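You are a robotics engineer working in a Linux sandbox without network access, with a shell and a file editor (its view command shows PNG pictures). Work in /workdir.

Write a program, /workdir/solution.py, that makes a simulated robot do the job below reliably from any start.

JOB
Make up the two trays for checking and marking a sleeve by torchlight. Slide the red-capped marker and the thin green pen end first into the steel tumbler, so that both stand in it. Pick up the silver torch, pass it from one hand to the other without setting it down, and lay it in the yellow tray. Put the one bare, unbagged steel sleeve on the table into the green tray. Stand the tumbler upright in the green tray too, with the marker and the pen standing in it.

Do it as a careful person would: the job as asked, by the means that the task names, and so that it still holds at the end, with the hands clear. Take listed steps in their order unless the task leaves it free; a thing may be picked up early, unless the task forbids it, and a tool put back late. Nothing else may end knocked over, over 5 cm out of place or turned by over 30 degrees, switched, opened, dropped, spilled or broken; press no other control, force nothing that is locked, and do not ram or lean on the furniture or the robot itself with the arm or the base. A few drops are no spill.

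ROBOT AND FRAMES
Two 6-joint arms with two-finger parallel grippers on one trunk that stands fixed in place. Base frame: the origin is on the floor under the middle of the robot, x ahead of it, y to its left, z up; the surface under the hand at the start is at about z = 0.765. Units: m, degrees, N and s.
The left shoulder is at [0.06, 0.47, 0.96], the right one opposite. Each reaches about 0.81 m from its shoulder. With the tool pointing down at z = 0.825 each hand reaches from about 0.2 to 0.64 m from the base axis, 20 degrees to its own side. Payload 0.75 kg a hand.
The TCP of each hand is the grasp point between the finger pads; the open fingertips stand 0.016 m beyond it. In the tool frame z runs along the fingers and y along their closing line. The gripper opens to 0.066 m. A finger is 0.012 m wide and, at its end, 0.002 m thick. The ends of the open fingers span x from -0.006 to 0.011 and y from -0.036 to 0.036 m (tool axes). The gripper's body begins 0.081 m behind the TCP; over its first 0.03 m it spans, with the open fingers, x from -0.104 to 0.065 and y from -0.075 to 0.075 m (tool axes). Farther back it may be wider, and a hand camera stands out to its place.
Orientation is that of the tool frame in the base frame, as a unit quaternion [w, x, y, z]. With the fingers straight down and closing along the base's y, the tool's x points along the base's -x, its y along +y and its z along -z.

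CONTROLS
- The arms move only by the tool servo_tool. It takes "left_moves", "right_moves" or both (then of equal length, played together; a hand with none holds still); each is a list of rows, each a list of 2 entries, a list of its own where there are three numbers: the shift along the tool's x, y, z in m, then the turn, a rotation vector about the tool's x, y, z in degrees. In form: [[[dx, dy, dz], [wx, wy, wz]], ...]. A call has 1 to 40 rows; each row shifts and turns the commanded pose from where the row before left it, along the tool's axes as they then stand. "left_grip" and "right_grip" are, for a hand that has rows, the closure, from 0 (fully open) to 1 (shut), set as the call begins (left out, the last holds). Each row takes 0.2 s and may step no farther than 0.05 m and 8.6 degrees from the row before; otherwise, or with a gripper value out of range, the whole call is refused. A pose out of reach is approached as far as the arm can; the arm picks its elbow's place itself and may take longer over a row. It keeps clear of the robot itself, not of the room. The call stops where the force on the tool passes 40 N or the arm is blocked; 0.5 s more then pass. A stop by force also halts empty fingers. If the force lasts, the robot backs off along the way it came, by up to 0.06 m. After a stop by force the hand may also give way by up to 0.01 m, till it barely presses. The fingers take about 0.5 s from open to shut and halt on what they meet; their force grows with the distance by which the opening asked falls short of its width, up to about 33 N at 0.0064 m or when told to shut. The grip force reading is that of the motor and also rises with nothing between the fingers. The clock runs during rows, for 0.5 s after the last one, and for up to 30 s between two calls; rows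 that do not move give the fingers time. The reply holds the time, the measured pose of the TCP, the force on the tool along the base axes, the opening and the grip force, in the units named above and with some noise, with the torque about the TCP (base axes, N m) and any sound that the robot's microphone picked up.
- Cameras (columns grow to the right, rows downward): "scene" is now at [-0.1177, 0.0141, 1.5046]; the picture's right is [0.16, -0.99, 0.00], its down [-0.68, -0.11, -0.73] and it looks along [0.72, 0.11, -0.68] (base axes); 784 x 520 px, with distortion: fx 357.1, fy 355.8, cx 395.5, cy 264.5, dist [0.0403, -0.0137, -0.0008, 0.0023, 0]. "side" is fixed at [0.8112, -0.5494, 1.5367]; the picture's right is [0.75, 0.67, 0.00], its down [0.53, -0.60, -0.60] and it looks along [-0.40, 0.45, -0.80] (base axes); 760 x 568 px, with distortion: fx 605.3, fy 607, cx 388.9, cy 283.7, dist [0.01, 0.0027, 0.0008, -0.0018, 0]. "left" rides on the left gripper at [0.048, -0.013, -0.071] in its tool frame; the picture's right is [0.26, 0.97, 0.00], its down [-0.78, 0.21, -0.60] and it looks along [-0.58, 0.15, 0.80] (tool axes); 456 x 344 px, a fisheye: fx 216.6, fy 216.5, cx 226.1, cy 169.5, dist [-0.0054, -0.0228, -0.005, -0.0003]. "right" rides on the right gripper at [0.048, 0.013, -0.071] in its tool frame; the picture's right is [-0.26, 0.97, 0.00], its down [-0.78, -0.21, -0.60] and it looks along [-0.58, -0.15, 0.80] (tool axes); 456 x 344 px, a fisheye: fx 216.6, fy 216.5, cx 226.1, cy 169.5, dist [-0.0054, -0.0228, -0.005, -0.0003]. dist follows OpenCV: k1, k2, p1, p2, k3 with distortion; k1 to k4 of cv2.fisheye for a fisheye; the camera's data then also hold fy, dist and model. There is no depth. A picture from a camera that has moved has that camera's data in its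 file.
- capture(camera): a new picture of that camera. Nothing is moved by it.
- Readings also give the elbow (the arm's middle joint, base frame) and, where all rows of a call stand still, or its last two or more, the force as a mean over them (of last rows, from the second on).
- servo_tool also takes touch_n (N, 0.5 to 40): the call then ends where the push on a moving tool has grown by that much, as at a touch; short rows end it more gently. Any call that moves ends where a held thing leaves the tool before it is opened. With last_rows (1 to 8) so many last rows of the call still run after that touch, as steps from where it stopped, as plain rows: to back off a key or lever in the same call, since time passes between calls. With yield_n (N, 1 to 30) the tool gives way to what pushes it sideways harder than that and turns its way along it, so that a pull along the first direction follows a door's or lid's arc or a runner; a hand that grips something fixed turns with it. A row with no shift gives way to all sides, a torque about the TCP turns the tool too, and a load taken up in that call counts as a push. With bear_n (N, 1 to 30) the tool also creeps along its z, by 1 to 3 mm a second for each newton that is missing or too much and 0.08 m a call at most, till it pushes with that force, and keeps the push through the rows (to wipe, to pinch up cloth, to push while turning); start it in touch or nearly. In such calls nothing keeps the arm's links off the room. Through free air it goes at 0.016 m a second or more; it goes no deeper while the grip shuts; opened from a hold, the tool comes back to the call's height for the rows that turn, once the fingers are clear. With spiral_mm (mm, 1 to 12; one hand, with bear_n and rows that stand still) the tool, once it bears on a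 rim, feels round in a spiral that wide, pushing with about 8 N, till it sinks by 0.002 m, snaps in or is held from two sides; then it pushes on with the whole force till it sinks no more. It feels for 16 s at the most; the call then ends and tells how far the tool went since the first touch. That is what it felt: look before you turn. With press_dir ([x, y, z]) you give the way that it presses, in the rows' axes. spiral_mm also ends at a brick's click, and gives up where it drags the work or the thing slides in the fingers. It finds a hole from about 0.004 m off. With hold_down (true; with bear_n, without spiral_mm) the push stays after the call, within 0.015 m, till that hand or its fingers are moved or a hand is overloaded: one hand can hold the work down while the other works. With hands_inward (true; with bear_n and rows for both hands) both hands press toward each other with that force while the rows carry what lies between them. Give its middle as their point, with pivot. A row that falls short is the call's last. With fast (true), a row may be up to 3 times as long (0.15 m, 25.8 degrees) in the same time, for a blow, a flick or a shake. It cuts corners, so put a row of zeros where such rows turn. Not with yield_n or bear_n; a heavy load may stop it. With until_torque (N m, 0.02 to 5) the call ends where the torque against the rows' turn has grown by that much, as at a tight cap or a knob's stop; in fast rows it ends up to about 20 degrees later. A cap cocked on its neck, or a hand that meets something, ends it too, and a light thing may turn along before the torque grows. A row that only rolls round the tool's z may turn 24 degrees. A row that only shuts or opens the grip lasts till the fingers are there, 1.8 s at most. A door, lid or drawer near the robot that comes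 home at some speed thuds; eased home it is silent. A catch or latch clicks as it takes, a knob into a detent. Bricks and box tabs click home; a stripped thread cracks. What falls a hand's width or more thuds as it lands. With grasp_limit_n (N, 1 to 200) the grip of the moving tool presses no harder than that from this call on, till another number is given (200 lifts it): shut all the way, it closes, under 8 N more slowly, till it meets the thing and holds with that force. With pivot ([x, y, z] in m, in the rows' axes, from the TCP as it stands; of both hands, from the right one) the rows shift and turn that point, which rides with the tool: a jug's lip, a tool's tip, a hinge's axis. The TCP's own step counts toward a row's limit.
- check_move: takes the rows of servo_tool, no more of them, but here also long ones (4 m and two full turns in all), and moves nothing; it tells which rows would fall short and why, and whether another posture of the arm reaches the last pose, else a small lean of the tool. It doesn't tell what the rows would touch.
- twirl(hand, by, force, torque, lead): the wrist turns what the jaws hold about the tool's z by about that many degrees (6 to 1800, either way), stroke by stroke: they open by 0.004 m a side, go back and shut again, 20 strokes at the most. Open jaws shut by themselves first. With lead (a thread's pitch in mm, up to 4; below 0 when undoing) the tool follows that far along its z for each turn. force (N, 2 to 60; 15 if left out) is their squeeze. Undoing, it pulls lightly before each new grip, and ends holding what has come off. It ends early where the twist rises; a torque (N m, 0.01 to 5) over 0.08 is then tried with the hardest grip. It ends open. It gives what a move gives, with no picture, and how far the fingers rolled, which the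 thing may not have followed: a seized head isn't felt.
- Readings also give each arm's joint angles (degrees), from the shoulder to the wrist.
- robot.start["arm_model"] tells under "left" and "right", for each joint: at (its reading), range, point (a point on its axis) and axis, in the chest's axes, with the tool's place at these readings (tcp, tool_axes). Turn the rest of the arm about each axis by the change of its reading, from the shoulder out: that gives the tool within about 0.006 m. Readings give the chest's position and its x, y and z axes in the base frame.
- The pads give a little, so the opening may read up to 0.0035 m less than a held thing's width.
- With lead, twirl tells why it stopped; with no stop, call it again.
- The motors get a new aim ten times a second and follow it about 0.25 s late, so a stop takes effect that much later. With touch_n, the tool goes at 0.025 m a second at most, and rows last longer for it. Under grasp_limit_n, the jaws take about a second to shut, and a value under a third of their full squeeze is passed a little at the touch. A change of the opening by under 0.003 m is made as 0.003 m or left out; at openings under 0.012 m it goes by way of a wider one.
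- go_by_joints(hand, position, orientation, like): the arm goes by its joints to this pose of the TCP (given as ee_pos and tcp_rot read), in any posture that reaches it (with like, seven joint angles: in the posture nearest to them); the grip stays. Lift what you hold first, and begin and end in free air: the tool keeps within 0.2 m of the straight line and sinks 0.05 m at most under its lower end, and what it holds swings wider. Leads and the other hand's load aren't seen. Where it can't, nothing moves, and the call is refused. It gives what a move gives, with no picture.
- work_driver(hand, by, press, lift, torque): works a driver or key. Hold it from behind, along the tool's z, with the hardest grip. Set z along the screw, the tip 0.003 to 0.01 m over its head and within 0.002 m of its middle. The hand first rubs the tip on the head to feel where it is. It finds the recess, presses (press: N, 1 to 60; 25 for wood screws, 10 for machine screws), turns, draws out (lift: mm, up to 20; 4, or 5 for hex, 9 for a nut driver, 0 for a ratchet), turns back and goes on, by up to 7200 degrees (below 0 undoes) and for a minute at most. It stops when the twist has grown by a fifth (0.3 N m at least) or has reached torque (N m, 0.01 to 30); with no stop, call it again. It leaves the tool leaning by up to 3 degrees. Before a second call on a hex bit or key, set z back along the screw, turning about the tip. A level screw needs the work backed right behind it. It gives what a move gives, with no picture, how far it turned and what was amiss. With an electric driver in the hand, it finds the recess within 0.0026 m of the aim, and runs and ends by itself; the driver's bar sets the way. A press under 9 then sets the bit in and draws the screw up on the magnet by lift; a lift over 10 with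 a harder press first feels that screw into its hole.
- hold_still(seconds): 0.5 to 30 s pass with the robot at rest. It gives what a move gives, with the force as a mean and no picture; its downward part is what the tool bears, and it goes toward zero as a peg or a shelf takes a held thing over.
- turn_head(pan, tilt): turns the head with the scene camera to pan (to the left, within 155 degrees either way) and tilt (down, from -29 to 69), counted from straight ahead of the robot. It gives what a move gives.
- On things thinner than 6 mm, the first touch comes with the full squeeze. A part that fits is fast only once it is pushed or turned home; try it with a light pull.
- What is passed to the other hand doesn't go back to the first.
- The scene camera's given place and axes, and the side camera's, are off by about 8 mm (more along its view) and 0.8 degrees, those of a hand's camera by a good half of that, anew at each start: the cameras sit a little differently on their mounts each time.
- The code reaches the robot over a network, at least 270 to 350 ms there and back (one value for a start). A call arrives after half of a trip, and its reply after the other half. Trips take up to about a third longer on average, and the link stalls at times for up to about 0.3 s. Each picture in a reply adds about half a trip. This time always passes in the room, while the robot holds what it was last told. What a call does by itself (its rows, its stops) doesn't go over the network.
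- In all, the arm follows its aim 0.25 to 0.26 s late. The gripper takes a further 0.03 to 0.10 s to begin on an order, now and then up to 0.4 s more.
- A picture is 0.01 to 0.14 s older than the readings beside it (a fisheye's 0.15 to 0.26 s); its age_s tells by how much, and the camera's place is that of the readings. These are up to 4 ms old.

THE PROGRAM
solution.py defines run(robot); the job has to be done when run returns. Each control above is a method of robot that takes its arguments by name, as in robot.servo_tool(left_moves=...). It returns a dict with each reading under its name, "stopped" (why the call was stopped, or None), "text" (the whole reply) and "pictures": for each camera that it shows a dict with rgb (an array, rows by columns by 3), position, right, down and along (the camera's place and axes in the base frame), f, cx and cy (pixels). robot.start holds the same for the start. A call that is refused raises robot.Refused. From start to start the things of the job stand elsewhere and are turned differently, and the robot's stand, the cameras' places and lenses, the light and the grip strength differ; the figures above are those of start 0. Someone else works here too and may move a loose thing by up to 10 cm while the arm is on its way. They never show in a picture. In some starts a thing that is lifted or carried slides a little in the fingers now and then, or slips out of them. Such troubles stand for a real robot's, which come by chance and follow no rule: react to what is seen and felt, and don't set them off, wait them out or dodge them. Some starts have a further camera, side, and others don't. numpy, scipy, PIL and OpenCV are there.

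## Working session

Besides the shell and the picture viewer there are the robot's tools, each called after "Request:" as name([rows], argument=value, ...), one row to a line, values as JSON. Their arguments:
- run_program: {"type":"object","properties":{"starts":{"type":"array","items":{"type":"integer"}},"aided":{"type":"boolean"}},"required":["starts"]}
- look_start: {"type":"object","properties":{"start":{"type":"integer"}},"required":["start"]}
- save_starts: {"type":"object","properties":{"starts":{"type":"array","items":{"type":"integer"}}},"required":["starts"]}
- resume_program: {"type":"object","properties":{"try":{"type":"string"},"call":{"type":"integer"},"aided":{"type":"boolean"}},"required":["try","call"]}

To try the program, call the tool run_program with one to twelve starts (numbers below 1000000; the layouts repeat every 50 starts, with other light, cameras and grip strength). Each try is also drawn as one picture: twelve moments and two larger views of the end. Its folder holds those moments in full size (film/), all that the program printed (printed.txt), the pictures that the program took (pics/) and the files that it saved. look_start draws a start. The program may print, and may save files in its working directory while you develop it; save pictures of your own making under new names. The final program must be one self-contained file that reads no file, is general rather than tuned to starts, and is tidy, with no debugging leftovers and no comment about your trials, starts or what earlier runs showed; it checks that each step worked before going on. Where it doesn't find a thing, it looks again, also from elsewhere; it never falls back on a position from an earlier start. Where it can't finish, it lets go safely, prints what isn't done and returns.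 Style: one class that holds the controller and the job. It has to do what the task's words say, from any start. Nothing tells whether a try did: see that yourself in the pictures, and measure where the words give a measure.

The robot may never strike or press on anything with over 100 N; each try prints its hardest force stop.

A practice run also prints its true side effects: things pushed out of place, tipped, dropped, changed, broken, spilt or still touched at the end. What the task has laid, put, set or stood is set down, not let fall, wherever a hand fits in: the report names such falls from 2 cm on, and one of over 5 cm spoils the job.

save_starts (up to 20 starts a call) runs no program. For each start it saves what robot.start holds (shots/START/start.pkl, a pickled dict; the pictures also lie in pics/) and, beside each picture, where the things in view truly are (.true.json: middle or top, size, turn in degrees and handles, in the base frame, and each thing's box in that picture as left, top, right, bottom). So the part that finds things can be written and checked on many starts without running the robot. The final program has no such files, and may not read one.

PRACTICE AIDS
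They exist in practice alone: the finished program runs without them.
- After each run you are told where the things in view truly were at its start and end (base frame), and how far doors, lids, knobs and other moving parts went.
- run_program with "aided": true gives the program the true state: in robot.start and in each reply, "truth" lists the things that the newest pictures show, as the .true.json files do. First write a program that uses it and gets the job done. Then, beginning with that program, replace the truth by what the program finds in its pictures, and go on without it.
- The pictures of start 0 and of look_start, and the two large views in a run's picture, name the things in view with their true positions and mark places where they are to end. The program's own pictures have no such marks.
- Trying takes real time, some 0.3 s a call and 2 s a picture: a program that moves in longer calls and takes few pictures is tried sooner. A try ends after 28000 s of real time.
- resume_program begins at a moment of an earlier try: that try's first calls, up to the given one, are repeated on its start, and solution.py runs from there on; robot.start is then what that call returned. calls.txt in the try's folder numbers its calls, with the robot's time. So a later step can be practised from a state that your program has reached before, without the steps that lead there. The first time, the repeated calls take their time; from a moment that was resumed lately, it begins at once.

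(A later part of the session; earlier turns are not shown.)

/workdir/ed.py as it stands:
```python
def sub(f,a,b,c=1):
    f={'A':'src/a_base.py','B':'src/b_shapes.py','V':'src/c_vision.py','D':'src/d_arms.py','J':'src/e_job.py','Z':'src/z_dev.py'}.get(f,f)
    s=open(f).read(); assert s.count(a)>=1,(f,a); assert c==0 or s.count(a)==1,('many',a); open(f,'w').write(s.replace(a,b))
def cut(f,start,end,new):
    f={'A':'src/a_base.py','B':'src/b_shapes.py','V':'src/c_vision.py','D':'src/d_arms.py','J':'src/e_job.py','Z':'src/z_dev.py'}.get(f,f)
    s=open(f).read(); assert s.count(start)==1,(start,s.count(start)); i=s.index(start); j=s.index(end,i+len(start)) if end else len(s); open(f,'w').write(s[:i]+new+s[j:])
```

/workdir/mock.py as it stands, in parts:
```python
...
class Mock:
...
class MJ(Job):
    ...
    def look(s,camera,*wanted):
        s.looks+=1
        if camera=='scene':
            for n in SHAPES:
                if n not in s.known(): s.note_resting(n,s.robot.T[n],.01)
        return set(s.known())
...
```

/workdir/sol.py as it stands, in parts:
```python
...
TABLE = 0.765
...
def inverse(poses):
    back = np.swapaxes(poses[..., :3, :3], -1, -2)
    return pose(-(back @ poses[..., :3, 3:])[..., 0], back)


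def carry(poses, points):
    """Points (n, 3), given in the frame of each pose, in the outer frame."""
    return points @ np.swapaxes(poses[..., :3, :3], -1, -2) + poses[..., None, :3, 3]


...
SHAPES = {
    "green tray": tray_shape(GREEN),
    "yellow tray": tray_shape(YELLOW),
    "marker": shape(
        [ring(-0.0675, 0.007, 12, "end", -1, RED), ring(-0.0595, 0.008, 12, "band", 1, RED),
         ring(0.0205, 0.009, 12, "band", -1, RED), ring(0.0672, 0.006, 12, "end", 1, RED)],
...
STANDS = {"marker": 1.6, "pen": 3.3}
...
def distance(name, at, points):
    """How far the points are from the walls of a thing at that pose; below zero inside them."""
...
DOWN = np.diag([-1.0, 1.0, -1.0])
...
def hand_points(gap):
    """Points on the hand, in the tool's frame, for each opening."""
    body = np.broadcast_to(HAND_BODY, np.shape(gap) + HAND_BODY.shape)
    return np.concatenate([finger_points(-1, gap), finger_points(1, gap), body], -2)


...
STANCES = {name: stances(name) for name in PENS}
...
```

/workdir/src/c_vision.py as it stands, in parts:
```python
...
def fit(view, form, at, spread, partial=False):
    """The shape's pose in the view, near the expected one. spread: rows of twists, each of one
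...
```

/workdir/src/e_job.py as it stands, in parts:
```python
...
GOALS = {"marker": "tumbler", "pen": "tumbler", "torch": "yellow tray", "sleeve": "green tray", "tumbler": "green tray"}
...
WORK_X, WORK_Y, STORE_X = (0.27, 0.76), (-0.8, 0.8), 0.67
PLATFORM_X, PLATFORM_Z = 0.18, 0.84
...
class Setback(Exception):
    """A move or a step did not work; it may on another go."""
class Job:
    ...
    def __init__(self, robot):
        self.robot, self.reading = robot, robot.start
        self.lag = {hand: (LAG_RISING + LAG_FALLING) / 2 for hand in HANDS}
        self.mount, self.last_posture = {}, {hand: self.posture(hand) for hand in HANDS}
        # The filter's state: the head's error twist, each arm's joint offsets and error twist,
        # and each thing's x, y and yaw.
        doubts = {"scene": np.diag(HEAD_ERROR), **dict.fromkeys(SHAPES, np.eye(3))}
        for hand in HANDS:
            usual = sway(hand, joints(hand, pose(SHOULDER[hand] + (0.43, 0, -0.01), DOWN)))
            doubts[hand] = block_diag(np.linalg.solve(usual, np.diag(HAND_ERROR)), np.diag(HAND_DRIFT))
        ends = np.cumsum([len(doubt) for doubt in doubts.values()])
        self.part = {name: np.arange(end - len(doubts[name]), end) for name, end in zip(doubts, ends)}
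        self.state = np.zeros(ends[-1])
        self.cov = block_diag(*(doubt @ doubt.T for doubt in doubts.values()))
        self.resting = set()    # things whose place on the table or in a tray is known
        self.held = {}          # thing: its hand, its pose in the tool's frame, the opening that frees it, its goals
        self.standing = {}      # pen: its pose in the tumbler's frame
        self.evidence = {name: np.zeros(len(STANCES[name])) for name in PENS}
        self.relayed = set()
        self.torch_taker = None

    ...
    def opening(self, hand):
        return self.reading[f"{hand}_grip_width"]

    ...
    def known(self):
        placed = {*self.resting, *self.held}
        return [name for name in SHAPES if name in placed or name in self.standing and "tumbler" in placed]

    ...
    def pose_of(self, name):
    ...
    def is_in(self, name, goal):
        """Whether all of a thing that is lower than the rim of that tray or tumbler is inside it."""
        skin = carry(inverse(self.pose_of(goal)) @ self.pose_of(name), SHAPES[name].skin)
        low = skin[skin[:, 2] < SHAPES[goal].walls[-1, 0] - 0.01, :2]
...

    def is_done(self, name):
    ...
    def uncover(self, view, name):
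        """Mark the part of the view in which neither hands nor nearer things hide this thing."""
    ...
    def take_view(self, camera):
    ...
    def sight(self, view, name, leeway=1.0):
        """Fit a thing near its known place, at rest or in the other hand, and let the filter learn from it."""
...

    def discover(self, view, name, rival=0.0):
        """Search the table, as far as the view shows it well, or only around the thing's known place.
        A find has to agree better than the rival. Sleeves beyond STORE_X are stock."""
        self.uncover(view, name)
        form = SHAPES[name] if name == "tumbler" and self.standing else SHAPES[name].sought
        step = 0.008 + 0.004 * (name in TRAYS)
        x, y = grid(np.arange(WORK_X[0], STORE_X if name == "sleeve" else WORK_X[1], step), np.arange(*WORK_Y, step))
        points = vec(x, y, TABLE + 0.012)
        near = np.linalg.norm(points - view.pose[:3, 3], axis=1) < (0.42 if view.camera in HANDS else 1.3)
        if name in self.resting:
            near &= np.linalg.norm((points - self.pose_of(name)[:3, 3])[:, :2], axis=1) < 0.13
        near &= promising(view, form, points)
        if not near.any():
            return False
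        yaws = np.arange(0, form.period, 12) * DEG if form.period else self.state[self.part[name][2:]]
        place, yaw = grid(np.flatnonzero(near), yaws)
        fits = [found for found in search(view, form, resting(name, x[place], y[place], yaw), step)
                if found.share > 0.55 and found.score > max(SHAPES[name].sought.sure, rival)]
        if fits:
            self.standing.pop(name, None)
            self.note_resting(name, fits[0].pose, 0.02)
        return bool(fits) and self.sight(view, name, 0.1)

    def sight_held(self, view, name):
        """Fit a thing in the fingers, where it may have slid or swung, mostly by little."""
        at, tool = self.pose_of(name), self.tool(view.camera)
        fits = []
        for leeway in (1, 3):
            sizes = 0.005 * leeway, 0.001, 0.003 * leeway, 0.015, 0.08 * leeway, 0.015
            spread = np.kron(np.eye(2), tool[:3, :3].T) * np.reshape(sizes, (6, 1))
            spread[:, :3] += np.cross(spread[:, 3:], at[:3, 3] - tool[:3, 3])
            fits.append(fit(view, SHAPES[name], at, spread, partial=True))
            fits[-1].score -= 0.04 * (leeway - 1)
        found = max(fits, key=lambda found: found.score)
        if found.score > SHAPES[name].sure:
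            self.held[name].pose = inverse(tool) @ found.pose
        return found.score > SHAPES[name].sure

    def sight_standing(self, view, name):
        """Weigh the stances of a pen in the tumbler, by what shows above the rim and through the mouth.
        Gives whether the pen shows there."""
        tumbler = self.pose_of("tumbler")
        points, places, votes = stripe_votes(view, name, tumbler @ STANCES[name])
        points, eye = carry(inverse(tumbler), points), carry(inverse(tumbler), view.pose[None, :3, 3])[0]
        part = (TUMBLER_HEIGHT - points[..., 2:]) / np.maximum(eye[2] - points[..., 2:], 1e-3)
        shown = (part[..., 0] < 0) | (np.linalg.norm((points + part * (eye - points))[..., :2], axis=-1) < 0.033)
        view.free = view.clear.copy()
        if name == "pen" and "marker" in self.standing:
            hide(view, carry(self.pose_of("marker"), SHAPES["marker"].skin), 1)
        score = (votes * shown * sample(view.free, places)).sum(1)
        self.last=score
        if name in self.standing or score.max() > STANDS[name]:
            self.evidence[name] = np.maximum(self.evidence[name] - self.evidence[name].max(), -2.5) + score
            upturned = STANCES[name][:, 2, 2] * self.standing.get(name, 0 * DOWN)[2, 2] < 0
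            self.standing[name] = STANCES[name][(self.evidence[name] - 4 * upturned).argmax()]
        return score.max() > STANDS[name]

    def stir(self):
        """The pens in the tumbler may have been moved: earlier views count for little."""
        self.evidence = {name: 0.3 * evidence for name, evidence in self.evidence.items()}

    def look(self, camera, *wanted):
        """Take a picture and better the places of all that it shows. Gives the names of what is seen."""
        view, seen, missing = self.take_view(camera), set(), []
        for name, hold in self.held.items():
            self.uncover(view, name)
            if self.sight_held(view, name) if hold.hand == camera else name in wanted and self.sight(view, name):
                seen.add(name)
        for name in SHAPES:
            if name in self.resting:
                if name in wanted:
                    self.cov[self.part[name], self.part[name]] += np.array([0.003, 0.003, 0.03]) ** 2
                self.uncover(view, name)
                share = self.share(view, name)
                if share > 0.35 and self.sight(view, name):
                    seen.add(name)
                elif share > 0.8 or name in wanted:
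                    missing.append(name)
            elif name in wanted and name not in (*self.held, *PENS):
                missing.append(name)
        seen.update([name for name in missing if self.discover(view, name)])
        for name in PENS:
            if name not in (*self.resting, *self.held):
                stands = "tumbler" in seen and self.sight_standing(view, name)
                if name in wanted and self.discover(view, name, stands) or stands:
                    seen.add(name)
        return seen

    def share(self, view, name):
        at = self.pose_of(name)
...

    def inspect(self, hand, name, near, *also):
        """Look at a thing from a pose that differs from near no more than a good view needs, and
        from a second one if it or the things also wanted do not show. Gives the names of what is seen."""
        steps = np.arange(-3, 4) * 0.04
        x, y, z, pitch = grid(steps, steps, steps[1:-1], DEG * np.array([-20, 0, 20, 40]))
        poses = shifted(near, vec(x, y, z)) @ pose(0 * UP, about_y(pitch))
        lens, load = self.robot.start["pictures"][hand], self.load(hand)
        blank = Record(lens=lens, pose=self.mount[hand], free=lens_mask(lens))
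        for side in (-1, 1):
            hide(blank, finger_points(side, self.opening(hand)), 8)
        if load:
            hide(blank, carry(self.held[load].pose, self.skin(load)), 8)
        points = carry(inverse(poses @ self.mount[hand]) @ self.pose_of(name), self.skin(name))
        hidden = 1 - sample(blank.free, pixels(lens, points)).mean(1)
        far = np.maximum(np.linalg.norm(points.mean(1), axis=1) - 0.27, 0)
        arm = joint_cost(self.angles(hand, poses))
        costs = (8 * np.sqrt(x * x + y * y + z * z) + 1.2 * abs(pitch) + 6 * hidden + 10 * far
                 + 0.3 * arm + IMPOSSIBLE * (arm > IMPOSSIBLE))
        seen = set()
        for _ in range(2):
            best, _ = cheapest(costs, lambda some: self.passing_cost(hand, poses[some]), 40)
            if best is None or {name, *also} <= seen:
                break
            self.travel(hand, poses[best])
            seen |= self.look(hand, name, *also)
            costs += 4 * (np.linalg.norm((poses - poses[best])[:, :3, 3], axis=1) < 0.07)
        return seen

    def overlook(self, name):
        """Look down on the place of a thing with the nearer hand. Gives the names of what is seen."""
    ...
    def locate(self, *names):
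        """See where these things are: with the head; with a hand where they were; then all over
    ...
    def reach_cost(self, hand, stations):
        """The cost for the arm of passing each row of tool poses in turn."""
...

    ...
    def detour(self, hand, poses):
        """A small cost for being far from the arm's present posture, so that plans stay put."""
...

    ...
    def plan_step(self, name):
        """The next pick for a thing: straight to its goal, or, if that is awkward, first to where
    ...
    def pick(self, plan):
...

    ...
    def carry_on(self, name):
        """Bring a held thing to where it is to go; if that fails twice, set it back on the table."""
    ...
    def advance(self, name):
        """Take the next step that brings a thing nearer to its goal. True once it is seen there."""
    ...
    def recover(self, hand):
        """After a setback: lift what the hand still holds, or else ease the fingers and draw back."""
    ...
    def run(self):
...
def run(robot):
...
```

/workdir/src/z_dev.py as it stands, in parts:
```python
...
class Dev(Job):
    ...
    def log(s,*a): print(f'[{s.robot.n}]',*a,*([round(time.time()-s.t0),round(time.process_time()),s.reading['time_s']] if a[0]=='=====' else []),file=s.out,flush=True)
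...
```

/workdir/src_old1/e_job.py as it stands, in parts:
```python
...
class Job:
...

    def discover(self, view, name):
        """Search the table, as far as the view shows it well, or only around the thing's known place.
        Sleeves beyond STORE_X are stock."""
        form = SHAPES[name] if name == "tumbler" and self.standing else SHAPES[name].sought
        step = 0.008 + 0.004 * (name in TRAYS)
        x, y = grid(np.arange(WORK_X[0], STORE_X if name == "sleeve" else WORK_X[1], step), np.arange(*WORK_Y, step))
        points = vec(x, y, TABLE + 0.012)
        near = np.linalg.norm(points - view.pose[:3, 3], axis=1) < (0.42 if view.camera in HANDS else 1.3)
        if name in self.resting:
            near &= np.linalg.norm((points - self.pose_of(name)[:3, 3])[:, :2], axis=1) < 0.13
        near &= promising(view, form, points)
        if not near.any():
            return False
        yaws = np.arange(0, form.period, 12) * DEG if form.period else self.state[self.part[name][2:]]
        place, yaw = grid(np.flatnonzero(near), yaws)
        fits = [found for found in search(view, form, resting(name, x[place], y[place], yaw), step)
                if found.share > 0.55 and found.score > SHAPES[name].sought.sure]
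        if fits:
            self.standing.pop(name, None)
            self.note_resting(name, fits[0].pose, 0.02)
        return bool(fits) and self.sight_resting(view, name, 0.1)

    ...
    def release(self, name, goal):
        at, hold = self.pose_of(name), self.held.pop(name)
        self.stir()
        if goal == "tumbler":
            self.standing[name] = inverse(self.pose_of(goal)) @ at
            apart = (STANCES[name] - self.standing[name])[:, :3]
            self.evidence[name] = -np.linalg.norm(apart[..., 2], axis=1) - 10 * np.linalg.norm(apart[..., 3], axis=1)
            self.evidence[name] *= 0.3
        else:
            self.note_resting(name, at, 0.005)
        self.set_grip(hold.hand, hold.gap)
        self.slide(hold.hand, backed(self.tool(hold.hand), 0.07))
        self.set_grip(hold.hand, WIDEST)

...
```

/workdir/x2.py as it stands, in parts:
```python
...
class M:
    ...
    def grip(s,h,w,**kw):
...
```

```bash
cd /workdir && sed -n 561,830p src/e_job.py; cat src/z_dev.py; cat build.sh ed.py sm.py lg.sh sh.sh
```

```text
    def detour(self, hand, poses):
        """A small cost for being far from the arm's present posture, so that plans stay put."""
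        return 0.25 * np.abs(self.angles(hand, poses) - self.posture(hand)).sum(-1)

    def plan_pick(self, hand, name, goal):
        """The best grasp of a thing from which the hand can also set it down at the goal, or None."""
        grasps = TAKE_OVER if name in self.held else GRASPS[name]
        grips = grasps.poses
        if name in self.held:
            facing = inverse(self.held[name].pose)[:2, 2]
            grips = pose(0 * UP, about_z(np.arctan2(facing[1], facing[0]))) @ grips
        ends = self.pose_of(name) @ grips
        stations = np.stack([backed(ends, by) for by in (0.07, 0.03, 0.012, 0)] + [shifted(ends, 0.05 * UP)], 1)
        costs = grasps.cost + self.reach_cost(hand, stations) + self.detour(hand, ends)
        some = np.flatnonzero(costs < IMPOSSIBLE)
        if len(some):
            costs[some] += pinch_cost(self.hand_room(hand, stations[some, :4], grasps.gap[some, None]).min(1), 0.012)
        some = np.argsort(costs)[:min(120, (costs < IMPOSSIBLE).sum())]
        if not len(some):
            return None
        put = self.plan_put(hand, name, goal, grips[some], grasps.gap[some], costs[some]) \
            if goal != OTHER_HAND else Record(grip=0, cost=costs[some[0]])
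        if put is None:
            return None
        best = some[put.grip]
        return Record(hand=hand, name=name, goal=goal, cost=put.cost, end=ends[best], grip=grips[best], gap=grasps.gap[best])

    def plan_carry(self, name, goal, hands):
        """The best pick by any of these hands, or None."""
        plans = [self.plan_pick(hand, name, goal) for hand in hands]
        return min(filter(None, plans), key=lambda plan: plan.cost, default=None)

    def plan_step(self, name):
        """The next pick for a thing: straight to its goal, or, if that is awkward, first to where
        both hands reach it. For a pen that lies there already, the tumbler is brought nearer."""
        goal, hands, carriers = GOALS[name], HANDS, HANDS
        if name == "torch" and self.torch_taker:
            hands = carriers = [self.torch_taker]
        elif name == "torch":
            goal, hands = OTHER_HAND, ["left" if self.pose_of(name)[1, 3] > self.pose_of(goal)[1, 3] else "right"]
        direct = self.plan_carry(name, goal, hands)
        if direct and (direct.cost < AWKWARD or name in self.relayed):
            return direct
        if name in PENS and name in self.relayed and "tumbler" not in self.relayed:
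            name = "tumbler"
        plan = self.plan_carry(name, MIDDLE, carriers)
        if direct and (plan is None or plan.cost > direct.cost):
            return direct
        if plan is None:
            raise Setback(f"neither hand can take the {name}")
        return plan

    def plan_pass(self, giver):
        """The tool's pose in which the giver best offers the torch: low, level and in the clear."""
        taker, hold = other(giver), self.held["torch"]
        facing = inverse(hold.pose)[:2, 2]
        own_roll = pose(0 * UP, about_z(np.arctan2(facing[1], facing[0])))
        x, y, z, yaw, back, roll = grid((0.36, 0.40, 0.44, 0.48), np.arange(-3, 4) * 0.04, (0.84, 0.88, 0.92, 0.97),
                                        DEG * np.array([-25, 0, 25]), (0, np.pi), DEG * np.array([-65, -50, 50, 65]))
        poses = pose(vec(x, y, z), about_z(yaw + back) @ about_y(np.pi / 2) @ about_z(roll))
        offers = poses @ inverse(own_roll) @ inverse(hold.pose)
        costs = 12 * (z - 0.84) + self.reach_cost(giver, np.stack([offers, backed(offers, 0.07)], 1))
        some = np.flatnonzero(costs < IMPOSSIBLE)
        takes = poses[some, None] @ TAKE_OVER.poses
        later = self.put_costs(taker, "torch", self.targets("torch", GOALS["torch"]), TAKE_OVER.poses)[0].min(1)
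        taking = self.reach_cost(taker, np.stack([backed(takes, 0.07), takes], 2)) + TAKE_OVER.cost + later
        taking[takes[..., 2, 2] > -0.2] = IMPOSSIBLE
        takes = takes[np.arange(len(some)), taking.argmin(1)]

        def crowding(few):
            stations = np.stack([takes[few], backed(takes[few], 0.07)], 1)
            return (pinch_cost(self.hand_room(taker, stations, WIDEST, ["torch"]).min(1), 0.03)
                    + self.passing_cost(giver, offers[some[few]])
                    + pinch_cost(self.hand_room(giver, backed(offers[some[few]], 0.06), WIDEST, ["torch"]), 0.02))

        best, _ = cheapest(costs[some] + taking.min(1), crowding) if len(some) else (None, None)
        if best is None:
            raise Setback("there is no room to pass the torch")
        return offers[some[best]]

    # --------------------------------------------------------------- steps

    def approach(self, hand, name, goal):
        """Close in on a thing, looking and planning anew, till a close look leaves the grasp as planned."""
        plan = self.plan_pick(hand, name, goal)
        for stand_off in (0.15, 0.065, 0.065, 0.065, 0.065)[name in self.held:]:
            if plan and name not in self.inspect(hand, name, backed(plan.end, stand_off)):
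                raise Setback(f"the {name} is not where it was")
            earlier, plan = plan, self.plan_pick(hand, name, goal)
            if plan is None:
                raise Setback(f"the {hand} hand finds no grasp of the {name}")
            if stand_off < 0.1 and alike(earlier.end, plan.end, 0.03, 25 * DEG):
                return plan
        raise Setback(f"the {hand} hand does not get settled before the {name}")

    def grasp(self, hand, name, goal):
        """Close the fingers of an empty hand on a thing that is to go to the goal."""
        if self.opening(hand) < WIDEST - 0.004:
            self.set_grip(hand, WIDEST)
        plan = self.approach(hand, name, goal)
        if not alike(self.tool(hand), backed(plan.end, 0.06), 0.03, 25 * DEG):
            self.set_grip(hand, plan.gap)
            self.travel(hand, backed(plan.end, 0.06))
        self.slide(hand, backed(plan.end, 0.035), 0.02, plan.gap)
        if self.press(hand, plan.end, plan.end[:3, 2], 0.003 * (name in PENS), 0.01) > 0.008:
            raise Setback(f"the {hand} hand met something before the {name}")
        self.stir()
        self.set_grip(hand, 0)
        least, most = GRIP_WIDTHS[name]
        if not least <= self.opening(hand) <= most:
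            raise Setback(f"the {hand} hand closed to {self.opening(hand):.3f} m on the {name}")
        self.held[name] = Record(hand=hand, pose=inverse(plan.grip), gap=plan.gap, goal=goal, tries=0)
        self.resting.discard(name)

    def check_hold(self, name):
        """Feel and look whether a thing is still in the fingers, and how it sits there."""
        hand = self.held[name].hand
        if self.opening(hand) < GRIP_WIDTHS[name][0]:
            raise Setback(f"the {name} is no longer in the {hand} hand")
        return name in self.look(hand)

    def pick(self, plan):
        self.grasp(plan.hand, plan.name, plan.goal)
        self.slide(plan.hand, shifted(self.tool(plan.hand), 0.05 * UP))
        self.check_hold(plan.name)

    def pass_torch(self):
        giver = self.held["torch"].hand
        self.travel(giver, self.plan_pass(giver))
        self.check_hold("torch")
        self.grasp(other(giver), "torch", GOALS["torch"])
        self.torch_taker = other(giver)
        self.set_grip(giver, WIDEST)
        self.slide(giver, backed(self.tool(giver), 0.07))
        self.park(giver)
        self.check_hold("torch")

    def put(self, name, goal):
        """Set the held thing down at the goal; let go only when it is down and inside."""
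        hold = self.held[name]
        hand = hold.hand

        def plan_now():
            plan = self.plan_put(hand, name, goal, inverse(hold.pose)[None], np.array([hold.gap]), np.zeros(1))
            if plan is None:
                raise Setback(f"the {hand} hand finds no way to set the {name} down")
            return plan, shifted(plan.end, plan.rise * UP)

        plan, above = plan_now()
        for _ in range(3 * (goal in SHAPES)):
            expected = self.pose_of(goal)
            seen = self.inspect(hand, goal, above, name)
            if not {name, goal} <= seen:
                raise Setback(f"the {hand} hand does not see the {goal if name in seen else name}")
            plan, above = plan_now()
            if np.linalg.norm((self.pose_of(goal) - expected)[:3, 3]) < 0.03:
                break
        self.travel(hand, above)
        self.slide(hand, shifted(plan.end, (plan.rise - 0.012) * UP), 0.01)
        if self.press(hand, plan.end, -UP, 0.003 * (name not in PENS), 0.012) > 0.015:
            raise Setback(f"the {name} met something on its way down")
        if goal in SHAPES:
            self.look(hand, goal)
            if not self.is_in(name, goal):
                raise Setback(f"the {name} has come down beside the {goal}")
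        self.release(name, goal)

    def release(self, name, goal):
        at, hold = self.pose_of(name), self.held.pop(name)
        self.stir()
        if goal == "tumbler":
            self.standing[name] = inverse(self.pose_of(goal)) @ at
            apart = (STANCES[name] - self.standing[name])[:, :3]
            self.evidence[name] = -0.3 * np.linalg.norm(apart[..., 2], axis=1) - 3 * np.linalg.norm(apart[..., 3], axis=1)
        else:
            self.note_resting(name, at, 0.005)
        if goal == MIDDLE:
            self.relayed.add(name)
        self.set_grip(hold.hand, hold.gap)
        self.slide(hold.hand, backed(self.tool(hold.hand), 0.07))
        self.set_grip(hold.hand, WIDEST)
        if goal == "tumbler":
            self.overlook(name)

    def carry_on(self, name):
        """Bring a held thing to where it is to go; if that fails twice, set it back on the table."""
        hold = self.held[name]
        hold.tries += 1
        goal = hold.goal if hold.tries <= 2 else MIDDLE if hold.tries == 3 else ANYWHERE
        if hold.tries > 1:
            self.locate(*{goal} & {*SHAPES})
        if goal == OTHER_HAND:
            self.pass_torch()
        elif goal in SHAPES and goal not in self.resting:
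            raise Setback(f"the {goal} is not found")
        else:
            self.put(name, goal)

    def advance(self, name):
        """Take the next step that brings a thing nearer to its goal. True once it is seen there."""
        if self.held:
            return self.carry_on(*self.held)
        lost = self.locate(name, GOALS[name])
        if lost:
            raise Setback(f"the {' and the '.join(lost)} cannot be found")
        return self.is_done(name) or self.pick(self.plan_step(name))

    def recover(self, hand):
        """After a setback: lift what the hand still holds, or else ease the fingers and draw back."""
        name = self.load(hand)
        if name and self.opening(hand) >= GRIP_WIDTHS[name][0]:
            lowest = carry(self.pose_of(name), SHAPES[name].skin)[:, 2].min()
            rise = TABLE + (0.11 if name in PENS else 0.05) - lowest
            if rise > 0.005:
                self.slide(hand, shifted(self.tool(hand), rise * UP))
            return
        self.held.pop(name, None)
        if not self.is_parked(hand):
            self.set_grip(hand, self.opening(hand) + 0.02 * (self.reading[f"{hand}_grasp_force"] > 5))
            self.slide(hand, backed(self.tool(hand), 0.05))

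    def attempt(self, step, *arguments):
        """Gives what the step gives, or None after a setback."""
        try:
            return step(*arguments)
        except Setback as setback:
            print(f"Setback: {setback}.")
        for hand in HANDS:
            with contextlib.suppress(Setback):
                self.recover(hand)
        return None

    def deliver(self, name):
        """Work at a thing till it is seen at its goal or the steps run out; end with empty hands."""
        for _ in range(STEPS_A_THING):
            if self.attempt(self.advance, name):
                return
        for _ in range(STEPS_A_THING):
            if self.held:
                self.attempt(self.carry_on, *self.held)

    def undone(self):
        """Look at everything and name what is not seen at its goal."""
        lost = self.attempt(self.locate, *SHAPES)
        return [name for name in GOALS if lost is None or name in lost or not self.is_done(name)]

    def run(self):
        for hand in HANDS:
            self.calibrate(hand)
        for hand in HANDS:
            self.attempt(self.draw_in, hand)
        undone = self.undone()
        for _ in range(ROUNDS):
            if undone:
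                for name in undone:
                    self.deliver(name)
                undone = self.undone()
        for hand in HANDS:
            self.attempt(self.park, hand)
        for name in undone:
            print(f"Not done: the {name} is not seen in the {GOALS[name]}.")
        if not undone:
            print("Done: both trays are made up.")


def run(robot):
    Job(robot).run()


# ================= development tail
import pickle, time, traceback
STAGE = "all"
NAMES={'marker pen':'marker','pen':'pen','torch':'torch','bare steel sleeve':'sleeve','steel tumbler':'tumbler','green bore-ok tray':'green tray','yellow sample tray':'yellow tray'}
_fit=fit; FITS=[]
def fit(view,form,at,spread,partial=False):
    f=_fit(view,form,at,spread,partial); FITS.append((form,at,f)); return f
def r1(v,k=1): return np.round(np.asarray(v,float),k).tolist()
class Spy:
    def __init__(s,robot): s._r=robot; s.n=0; s.truth={}; s.start=robot.start; s.Refused=robot.Refused
    def __getattr__(s,k):
        f=getattr(s._r,k)
        def g(**kw):
            s.n+=1; r=f(**kw)
            if k=='capture': s.truth={NAMES[t['name']]:t for t in r.get('truth') or [] if t['name'] in NAMES and 'centre' in t}
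            return r
        return g
class Dev(Job):
    def __init__(s,robot):
        s.out=open('log.txt','w'); s.rec=[]; s.t0=time.time(); super().__init__(Spy(robot))
    def log(s,*a): print(f'[{s.robot.n}]',*a,*([round(time.time()-s.t0),round(time.process_time()),s.reading['time_s']] if a[0]=='=====' else []),file=s.out,flush=True)
    def rep(s,tag,hand,goal):
        t=s.tool(hand); s.log(tag,hand,r1(goal[:3,3],3),'err',r1((t-goal)[:3,3]*1000),r1(turn_of(t[:3,:3]@goal[:3,:3].T)/DEG),'q',r1(s.posture(hand)/DEG,0),'F',s.reading[hand+'_contact_force'],'w',s.opening(hand),s.reading[hand+'_grasp_force'])
    def slide(s,hand,goal,*a,**k):
        try: return super().slide(hand,goal,*a,**k)
        finally: s.rep('slide',hand,goal)
    def travel(s,hand,goal,*a,**k):
        try: super().travel(hand,goal,*a,**k)
        finally: s.rep('travel',hand,goal)
    def press(s,hand,goal,*a):
        r=super().press(hand,goal,*a); s.rep('pressed',hand,goal); return r
    def set_grip(s,hand,gap):
        super().set_grip(hand,gap); s.log('grip',hand,round(gap,3),'->',s.opening(hand),s.reading[hand+'_grasp_force'],'F',s.reading[hand+'_contact_force'])
    def plan_pick(s,hand,name,goal):
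        p=super().plan_pick(hand,name,goal); s.log('plan_pick',hand,name,goal,p and (round(float(p.cost),2),'gap',float(p.gap),'z',r1(p.end[:3,2],2),'x',r1(p.end[:3,0],2))); return p
    def attempt(s,step,*a):
        def g(*a):
            try: return step(*a)
            except Setback as e: s.log('RECOVER',e); raise
        return super().attempt(g,*a)
    def sight_standing(s,v,n):
        r=super().sight_standing(v,n); s.st[n]=round(float(r),2); return r
    def take_view(s,camera):
        s.v=super().take_view(camera); return s.v
    def look(s,camera,*wanted):
        before=pickle.dumps({k:getattr(s,k) for k in('reading','state','cov','resting','held','standing','mount','last_posture','torch_taker','evidence') if k!='reading' or 'pictures' not in s.reading or not s.reading['pictures']})
        del FITS[:]; s.st={}; seen=super().look(camera,*wanted); v=s.v; T=s.robot.truth
        s.rec.append(dict(n=s.robot.n,camera=camera,wanted=wanted,before=before,pic={k:x for k,x in v.lens.items() if k!='rgb'},truth=T,seen=seen,tool={h:s.tool(h) for h in HANDS},at={n:s.pose_of(n) for n in s.known()},pose=v.pose))
        e=s.state[s.part[camera]] if camera=='scene' else np.r_[(s.tool(camera)-s.read_pose(camera))[:3,3],turn_of(s.tool(camera)[:3,:3]@s.read_pose(camera)[:3,:3].T)]; s.log('LOOK',camera,wanted[:2],'d',r1(e[:3]*1000),'e',r1(e[3:]/DEG))
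        im=cv2.resize(v.lens['rgb'][...,::-1],None,fx=2,fy=2,interpolation=cv2.INTER_CUBIC); m=cv2.resize(v.clear,None,fx=2,fy=2,interpolation=cv2.INTER_NEAREST)==0; im[m,0]=im[m,0]//2+50
        for n in SHAPES:
            F=[f for form,at,f in FITS if form is SHAPES[n] or form is SHAPES[n].sought]
            if not F and n not in s.standing: continue
            txt=''
            if n in s.known():
                at=s.pose_of(n); c=carry(at,np.array([[0,0,SHAPES[n].walls[[0,-1],0].mean()]]))[0]
                if n in T: txt=f"est-true {r1((c-T[n]['centre'])*1000)} tilt {T[n].get('tilt')}"
                if n in s.held: h=s.held[n].pose; txt+=f' held {r1(h[:3,3]*1000)} axis {r1(h[:3,2],3)}'
                P=marks(v,SHAPES[n],at)[0]
                for u in pixels(v.lens,carry(inverse(v.pose)@at,P)): cv2.circle(im,tuple((((u+.5)*2-.5)*8).round().astype(int).tolist()),8,(255,0,255) if n in seen else (0,255,255),-1,cv2.LINE_AA,3)
            s.log('    ',n,'ok' if n in seen else 'MISS',[(round(float(f.score),2),round(float(f.share),2),round(float(f.strain),1)) for f in (F if len(F)<3 else F[:1]+sorted(F[1:-1],key=lambda f:-f.score)[:2]+F[-1:])],s.st.get(n,''),txt)
        cv2.imwrite(f'o{s.robot.n:03d}_{camera}.jpg',im)
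        return seen
    def deliver(s,name):
        s.log('=====',name); super().deliver(name)
        if STAGE==name: raise SystemExit
def run(robot):
    j=Dev(robot)
    try: j.run()
    except SystemExit: pass
    except Exception: j.log(traceback.format_exc()); print(traceback.format_exc()[-700:])
    pickle.dump(j.rec,open('rec.pkl','wb')); j.log('time',j.reading['time_s'],time.time()-j.t0)
#!/bin/bash
# build.sh [dev]
cd /workdir; cat src/a_base.py src/b_shapes.py src/c_vision.py src/d_arms.py src/e_job.py > sol.py
if [ "$1" = dev ]; then cat sol.py src/z_dev.py > solution.py; elif [ "$1" = final ]; then cp sol.py solution.py; fi
def sub(f,a,b,c=1):
    f={'A':'src/a_base.py','B':'src/b_shapes.py','V':'src/c_vision.py','D':'src/d_arms.py','J':'src/e_job.py','Z':'src/z_dev.py'}.get(f,f)
    s=open(f).read(); assert s.count(a)>=1,(f,a); assert c==0 or s.count(a)==1,('many',a); open(f,'w').write(s.replace(a,b))
def cut(f,start,end,new):
    f={'A':'src/a_base.py','B':'src/b_shapes.py','V':'src/c_vision.py','D':'src/d_arms.py','J':'src/e_job.py','Z':'src/z_dev.py'}.get(f,f)
    s=open(f).read(); assert s.count(start)==1,(start,s.count(start)); i=s.index(start); j=s.index(end,i+len(start)) if end else len(s); open(f,'w').write(s[:i]+new+s[j:])
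# summary of a run: per look, errors of the wanted thing
import sys,re,glob
for d in sorted(sum([glob.glob(f'runs/{p}*') for p in sys.argv[1].split(',')],[])):
    print('==',d[5:]); out=[]; want=None
    for l in open(d+'/log.txt'):
        m=re.match(r'\[(\d+)\] (.*)',l)
        if not m: continue
        n,t=m.groups(); t=t.strip()
        if t.startswith('====='): out.append('\n'+t.split()[1]+':')
        elif t.startswith('RECOVER'): out.append(f'!!{n} {t[8:60]};')
        elif t.startswith('LOOK'): cam=t.split()[1][0]; want=re.findall(r"'([a-z ]+)'",t); out.append(f'{n}{cam}')
        elif t.startswith('pressed'): e=re.search(r'err \[(.*?)\]',t).group(1).split(', '); out.append(f'P({float(e[2]):.0f})')
        elif ' MISS ' in t and any(t.startswith(w) for w in want): out[-1]+='x'+t[:3]
        elif 'est-true' in t and cam!='s' and (want and t.startswith(want[0]) or 'held' in t):
            e=[float(v) for v in re.search(r'est-true \[(.*?)\]',t).group(1).split(',')]; out[-1]+=('h' if 'held' in t else '')+'[%.0f,%.0f,%.0f]'%tuple(e)
    print(' '.join(out).replace('-0,','0,').replace('-0]','0]'))
#!/bin/bash
# lg.sh run from to : compact log
awk -v a=${2:-0} -v b=${3:-9999} '{n=substr($1,2)+0} n>=a && n<=b' runs/$1*/log.txt | sed -e 's/np.float64//g; s/; the commanded pose.*//; s/<run_path>.//; s/, /,/g; s/  */ /g' | cut -c1-${4:-200}
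#!/bin/bash
# sh.sh run cols scale start:n ...
R=$1; C=$2; S=$3; shift 3; F=""
for a in "$@"; do s=${a%:*}; n=${a#*:}; ./lg.sh ${R}_start$s $n $n 170 | grep -v RECOVER | sed "s/^/$s/"; F="$F $(ls runs/${R}_start$s/o$(printf %03d $n)*)"; done
python3 mont.py v/a.png $C $S $F
```

```bash
cd /workdir && cat > t.py <<'EOF'
from ed import *
cut('J','    def sight_held(self, view, name):','    def sight_standing(','''    def sight_held(self, view, name):
        """Fit a thing in the fingers. It may have slid or swung there; if by much, that has to show clearly."""
        form, at, tool = SHAPES[name], self.pose_of(name), self.tool(view.camera)
        for leeway, sure in ((1, form.sure), (3, form.sure + 0.15)):
            sizes = 0.005 * leeway, 0.001, 0.003 * leeway, 0.015, 0.08 * leeway, 0.015
            spread = np.kron(np.eye(2), tool[:3, :3].T) * np.reshape(sizes, (6, 1))
            spread[:, :3] += np.cross(spread[:, 3:], at[:3, 3] - tool[:3, 3])
            found = fit(view, form, at, spread, partial=True)
            if found.score > sure and found.strain < 4.5 and found.share > 0.6 * self.share(view, name):
                self.held[name].pose = inverse(tool) @ found.pose
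                return True
        return False

''')
sub('J','''    def discover(self, view, name, rival=0.0):
        """Search the table, as far as the view shows it well, or only around the thing's known place.
        A find has to agree better than the rival. Sleeves beyond STORE_X are stock."""''','''    def discover(self, view, name):
        """Search the table, as far as the view shows it well, or only around the thing's known place.
        Sleeves beyond STORE_X are stock."""''')
sub('J','found.score > max(SHAPES[name].sought.sure, rival)]','found.score > SHAPES[name].sought.sure]')
cut('J','        self.last=score\n','    def stir(','''        stands = score.max() > STANDS[name] * (0.6 if name in self.standing else 1)
        if stands or name in self.standing:
            self.evidence[name] = np.maximum(self.evidence[name] - self.evidence[name].max(), -2.5) + score
            upturned = STANCES[name][:, 2, 2] * self.standing.get(name, 0 * DOWN)[2, 2] < 0
            self.standing[name] = STANCES[name][(self.evidence[name] - 4 * upturned).argmax()]
        self.last=score
        return stands

''')
sub('J','if name in wanted and self.discover(view, name, stands) or stands:','if name in wanted and self.discover(view, name) or stands:')
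sub('J','''    def inspect(self, hand, name, near, *also):''','''    def is_gone(self, hand, name):
        """Whether a thing that the hand's camera should see well is missing from its place."""
        view = self.take_view(hand)
        self.uncover(view, name)
        return self.share(view, name) > 0.5 and not self.sight(view, name)

    def inspect(self, hand, name, near, *also):''')
sub('J','''        if goal in SHAPES:
            self.look(hand, goal)
            if not self.is_in(name, goal):
                raise Setback(f"the {name} has come down beside the {goal}")
''','''        if goal in SHAPES and (self.is_gone(hand, goal) or not self.is_in(name, goal)):
            raise Setback(f"the {name} has come down beside the {goal}")
''')
sub('J','''            apart = (STANCES[name] - self.standing[name])[:, :3]
            self.evidence[name] = -0.3 * np.linalg.norm(apart[..., 2], axis=1) - 3 * np.linalg.norm(apart[..., 3], axis=1)
''','''            self.evidence[name] *= 0
''')
sub('J','''        if goal == "tumbler":
            self.overlook(name)
''','')
sub('J','''        self.relayed = set()
''','''        self.blocked = {name: [] for name in GOALS}    # places on a thing where the fingers caught more than it
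        self.relayed = set()
''')
sub('J','''        costs = grasps.cost + self.reach_cost(hand, stations) + self.detour(hand, ends)
''','''        costs = grasps.cost + self.reach_cost(hand, stations) + self.detour(hand, ends)
        for place in self.blocked[name]:
            costs += 3 * (np.linalg.norm(grips[:, :3, 3] - place, axis=1) < 0.025)
''')
sub('J','''        if not least <= self.opening(hand) <= most:
''','''        if self.opening(hand) > most:
            self.blocked[name].append(plan.grip[:3, 3])
        if not least <= self.opening(hand) <= most:
''')
cut('J','    def advance(self, name):','    def recover(','''    def advance(self, name):
        """Take the next step that brings a thing nearer to its goal.
        True if there is none: it is seen there, or it or the goal is nowhere to be found."""
        if self.held:
            return self.carry_on(*self.held)
        return self.locate(name, GOALS[name]) or self.is_done(name) or self.pick(self.plan_step(name))

''')
sub('Z','''r=super().sight_standing(v,n); s.st[n]=round(float(r),2); return r''','''r=super().sight_standing(v,n); s.st[n]=round(float(s.last.max()),2); return r
    def is_gone(s,hand,name):
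        del FITS[:]; r=super().is_gone(hand,name); s.log('GONE?',name,r,round(float(s.share(s.v,name)),2),[(round(float(f.score),2),round(float(f.strain),1)) for _,_,f in FITS])
        cv2.imwrite(f'o{s.robot.n:03d}_{hand}.jpg',cv2.resize(s.v.lens['rgb'][...,::-1],None,fx=2,fy=2,interpolation=cv2.INTER_CUBIC)); return r''')
sub('Z',"""'torch_taker','evidence')""","""'torch_taker','evidence','blocked')""")
EOF
python3 t.py && ./build.sh dev && cat mock.py | head -80
```

```text
from ev0 import *
import sol
VERB=len(sys.argv)>2
class Refused(Exception): pass
class Mock:
    Refused=Refused
    def __init__(s,st):
        s.start=pickle.load(open(f'shots/{st}/start.pkl','rb')); s.T=start_truth(st); s.r={k:v for k,v in s.start.items() if k!='pictures'}; s.t=0; s.n=0; s.cmd={}; s.min={}
    def turn_head(s,pan,tilt): s.r=dict(s.r); s.r['head pan, tilt']=[pan,tilt]; return s.r
    def servo_tool(s,**k):
        j=s.job; s.r=dict(s.r); s.n+=1
        for h in HANDS:
            if h+'_moves' not in k: continue
            rows=np.array(k[h+'_moves'],float); s.t+=.2*len(rows)+.9
            assert np.linalg.norm(rows[:,0],axis=1).max()<=.05 and np.linalg.norm(rows[:,1],axis=1).max()<=8.6,rows
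            if h not in s.cmd: s.cmd[h]=forward(h,joints(h,j.read_pose(h))-(LAG_RISING+LAG_FALLING)/2)
            P=[]
            for d,w in rows: s.cmd[h]=s.cmd[h]@pose(d,turn(w*DEG)); P.append(s.cmd[h])
            q=joints(h,np.array(P))+j.lag[h]; P=forward(h,q)
            s.min['q']=min(s.min.get('q',(99,)),(round(np.minimum(q-LOWEST,HIGHEST-q).min()/DEG),int(np.minimum(q-LOWEST,HIGHEST-q).min(0).argmin()),j.now))
            if j.known() and j.free:
                n=j.load(h); room=j.hand_room(h,P,j.opening(h),[n])
                if n: room=np.minimum(room,j.room(h,carry(P@j.held[n].pose,j.skin(n)),[n]))
                k0=room.argmin(); room=room.min()
                if room<.012 and VERB: print('   ',round(room*1000),j.now,h[0],j.why,f'{k0}/{len(P)}',n,P[k0][:3,3].round(3).tolist())
                s.min['room']=min(s.min.get('room',(99,)),(round(room*1000),j.now,h[0],j.why,f'{k0}/{len(P)}',bool(n)))
            s.r[h+'_ee_pos']=P[-1][:3,3]; s.r[h+'_tcp_rot']=np.roll(Rotation.from_matrix(P[-1][:3,:3]).as_quat(),1)
            if h+'_grip' in k:
                g=k[h+'_grip']; s.r[h+'_grip_width']=(1-g)*WIDEST if g<1 else np.mean(GRIP_WIDTHS[j.want])
        return s.r
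class MJ(Job):
    now='';free=0
    def __init__(s,r): super().__init__(r); r.job=s; s.out=[]; s.looks=0
    def calibrate(s,h): s.mount[h]=inverse(s.read_pose(h))@camera_pose(s.robot.start['pictures'][h])
    def look(s,camera,*wanted):
        s.looks+=1
        if camera=='scene':
            for n in SHAPES:
                if n not in s.known(): s.note_resting(n,s.robot.T[n],.01)
        return set(s.known())
    def travel(s,*a,**k): s.free=1; s.why=sys._getframe(1).f_code.co_name+'<'+sys._getframe(2).f_code.co_name; super().travel(*a,**k); s.free=0
    def grasp(s,h,n,g): s.want=n; s.now=n; return super().grasp(h,n,g)
    def approach(s,h,n,g):
        p=super().approach(h,n,g); s.out.append(f"{h[0].upper()}:{n[:4]}{'>M' if g==MIDDLE else ''} {p.cost:.1f}"); return p
    def release(s,n,g): s.robot.T[n]=s.pose_of(n); super().release(n,g)
if __name__=='__main__':
  import traceback
  for st in eval(sys.argv[1]):
    r=Mock(st); j=MJ(r); t0=time.time()
    sol.print=lambda *a: j.out.append(' '.join(map(str,a)))
    try: j.run()
    except Exception: j.out.append(traceback.format_exc()[-500:])
    print(st,' | '.join(j.out).replace('Done: both trays are made up.',''),r.min,f'n{r.n} l{j.looks} T{r.t:.0f} cpu{time.time()-t0:.0f}',flush=True)
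```

```bash
cd /workdir && sed -i 's/    def travel(s,\*a,\*\*k): s.free=1/    def is_gone(s,h,n): return False\n&/' mock.py && python3 mock.py "[3,8,10,11]" v 2>&1 | cut -c1-260
```

```text
    8 pen r put<carry_on 15/16 pen [0.582, -0.123, 0.996]
    4 torch r inspect<put 0/29 torch [0.327, -0.122, 0.828]
3 R:mark 1.1 | R:pen 4.4 | L:torc 0.2 | R:torc 2.5 | L:slee 3.8 | R:tumb>M 3.1 | L:tumb 0.4 |  {'q': (12, 1, 'sleeve'), 'room': (4, 'torch', 'r', 'inspect<put', '0/29', True)} n106 l39 T281 cpu7
    7 pen r put<carry_on 16/17 pen [0.512, -0.032, 0.996]
    4 torch r inspect<put 0/29 torch [0.327, -0.122, 0.828]
8 R:mark 1.4 | R:pen 3.8 | L:torc 0.2 | R:torc 2.5 | L:slee 1.3 | L:tumb 3.2 |  {'q': (9, 1, 'marker'), 'room': (4, 'torch', 'r', 'inspect<put', '0/29', True)} n94 l35 T260 cpu6
    10 pen r put<carry_on 18/20 pen [0.529, 0.013, 0.998]
    2 torch r inspect<put 0/27 torch [0.33, 0.04, 0.826]
    11 tumbler l park<look_round 0/15 None [0.528, 0.297, 0.924]
10 R:mark 1.6 | R:pen 3.6 | L:torc 0.2 | R:torc 2.3 | L:slee 5.1 | L:tumb 1.4 |  {'q': (8, 1, 'pen'), 'room': (2, 'torch', 'r', 'inspect<put', '0/27', True)} n91 l35 T249 cpu4
    8 pen l put<carry_on 15/16 pen [0.511, 0.041, 0.997]
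    2 torch r inspect<put 0/30 torch [0.327, -0.042, 0.826]
11 R:mark 1.6 | L:pen 4.1 | L:torc 0.2 | R:torc 2.4 | L:slee 0.5 | L:tumb 2.6 |  {'q': (11, 1, 'marker'), 'room': (2, 'torch', 'r', 'inspect<put', '0/30', True)} n91 l35 T248 cpu5
```

```bash
cd /workdir && cat > t2.py <<'EOF'
import sys; sys.argv=['x']
from mock import *
class M2(MJ):
    def pass_torch(s):
        super().pass_torch(); h=s.torch_taker; T=s.tool(h)
        local=hand_points(s.opening(h)); P=carry(T,local)
        print(T.round(2)); print('height',(P[:,2]-TABLE).min().round(3),'plat',np.maximum(P[:,0]-PLATFORM_X,P[:,2]-PLATFORM_Z).min().round(3), P[np.maximum(P[:,0]-PLATFORM_X,P[:,2]-PLATFORM_Z).argmin()].round(3))
        for n in s.known():
            if n!='torch': print(n,distance(n,s.pose_of(n),P).min().round(3),end='; ')
        print(s.pose_of('torch').round(2))
        raise SystemExit
for st in (3,10):
    r=Mock(st); j=M2(r)
    try: j.run()
    except SystemExit: pass
EOF
python3 t2.py
```

```text
[[ 1.   -0.    0.    0.33]
 [-0.   -0.17  0.98 -0.12]
 [-0.   -0.98 -0.17  0.84]
 [ 0.    0.    0.    1.  ]]
height 0.015 plat 0.047 [ 0.23 -0.26  0.84]
green tray 0.157; yellow tray 0.052; marker 0.207; tumbler 0.183; sleeve 0.033; pen 0.196; [[-0.    0.    1.    0.36]
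 [-0.77  0.64 -0.   -0.12]
 [-0.64 -0.77 -0.    0.84]
 [ 0.    0.    0.    1.  ]]
[[ 1.    0.    0.    0.33]
 [-0.   -0.17  0.98  0.04]
 [ 0.   -0.98 -0.17  0.84]
 [ 0.    0.    0.    1.  ]]
height 0.015 plat 0.047 [ 0.23 -0.09  0.89]
green tray 0.144; yellow tray 0.115; marker 0.126; tumbler 0.105; sleeve 0.034; pen 0.135; [[-0.    0.    1.    0.36]
 [-0.77  0.64 -0.    0.04]
 [-0.64 -0.77  0.    0.84]
 [ 0.    0.    0.    1.  ]]
```

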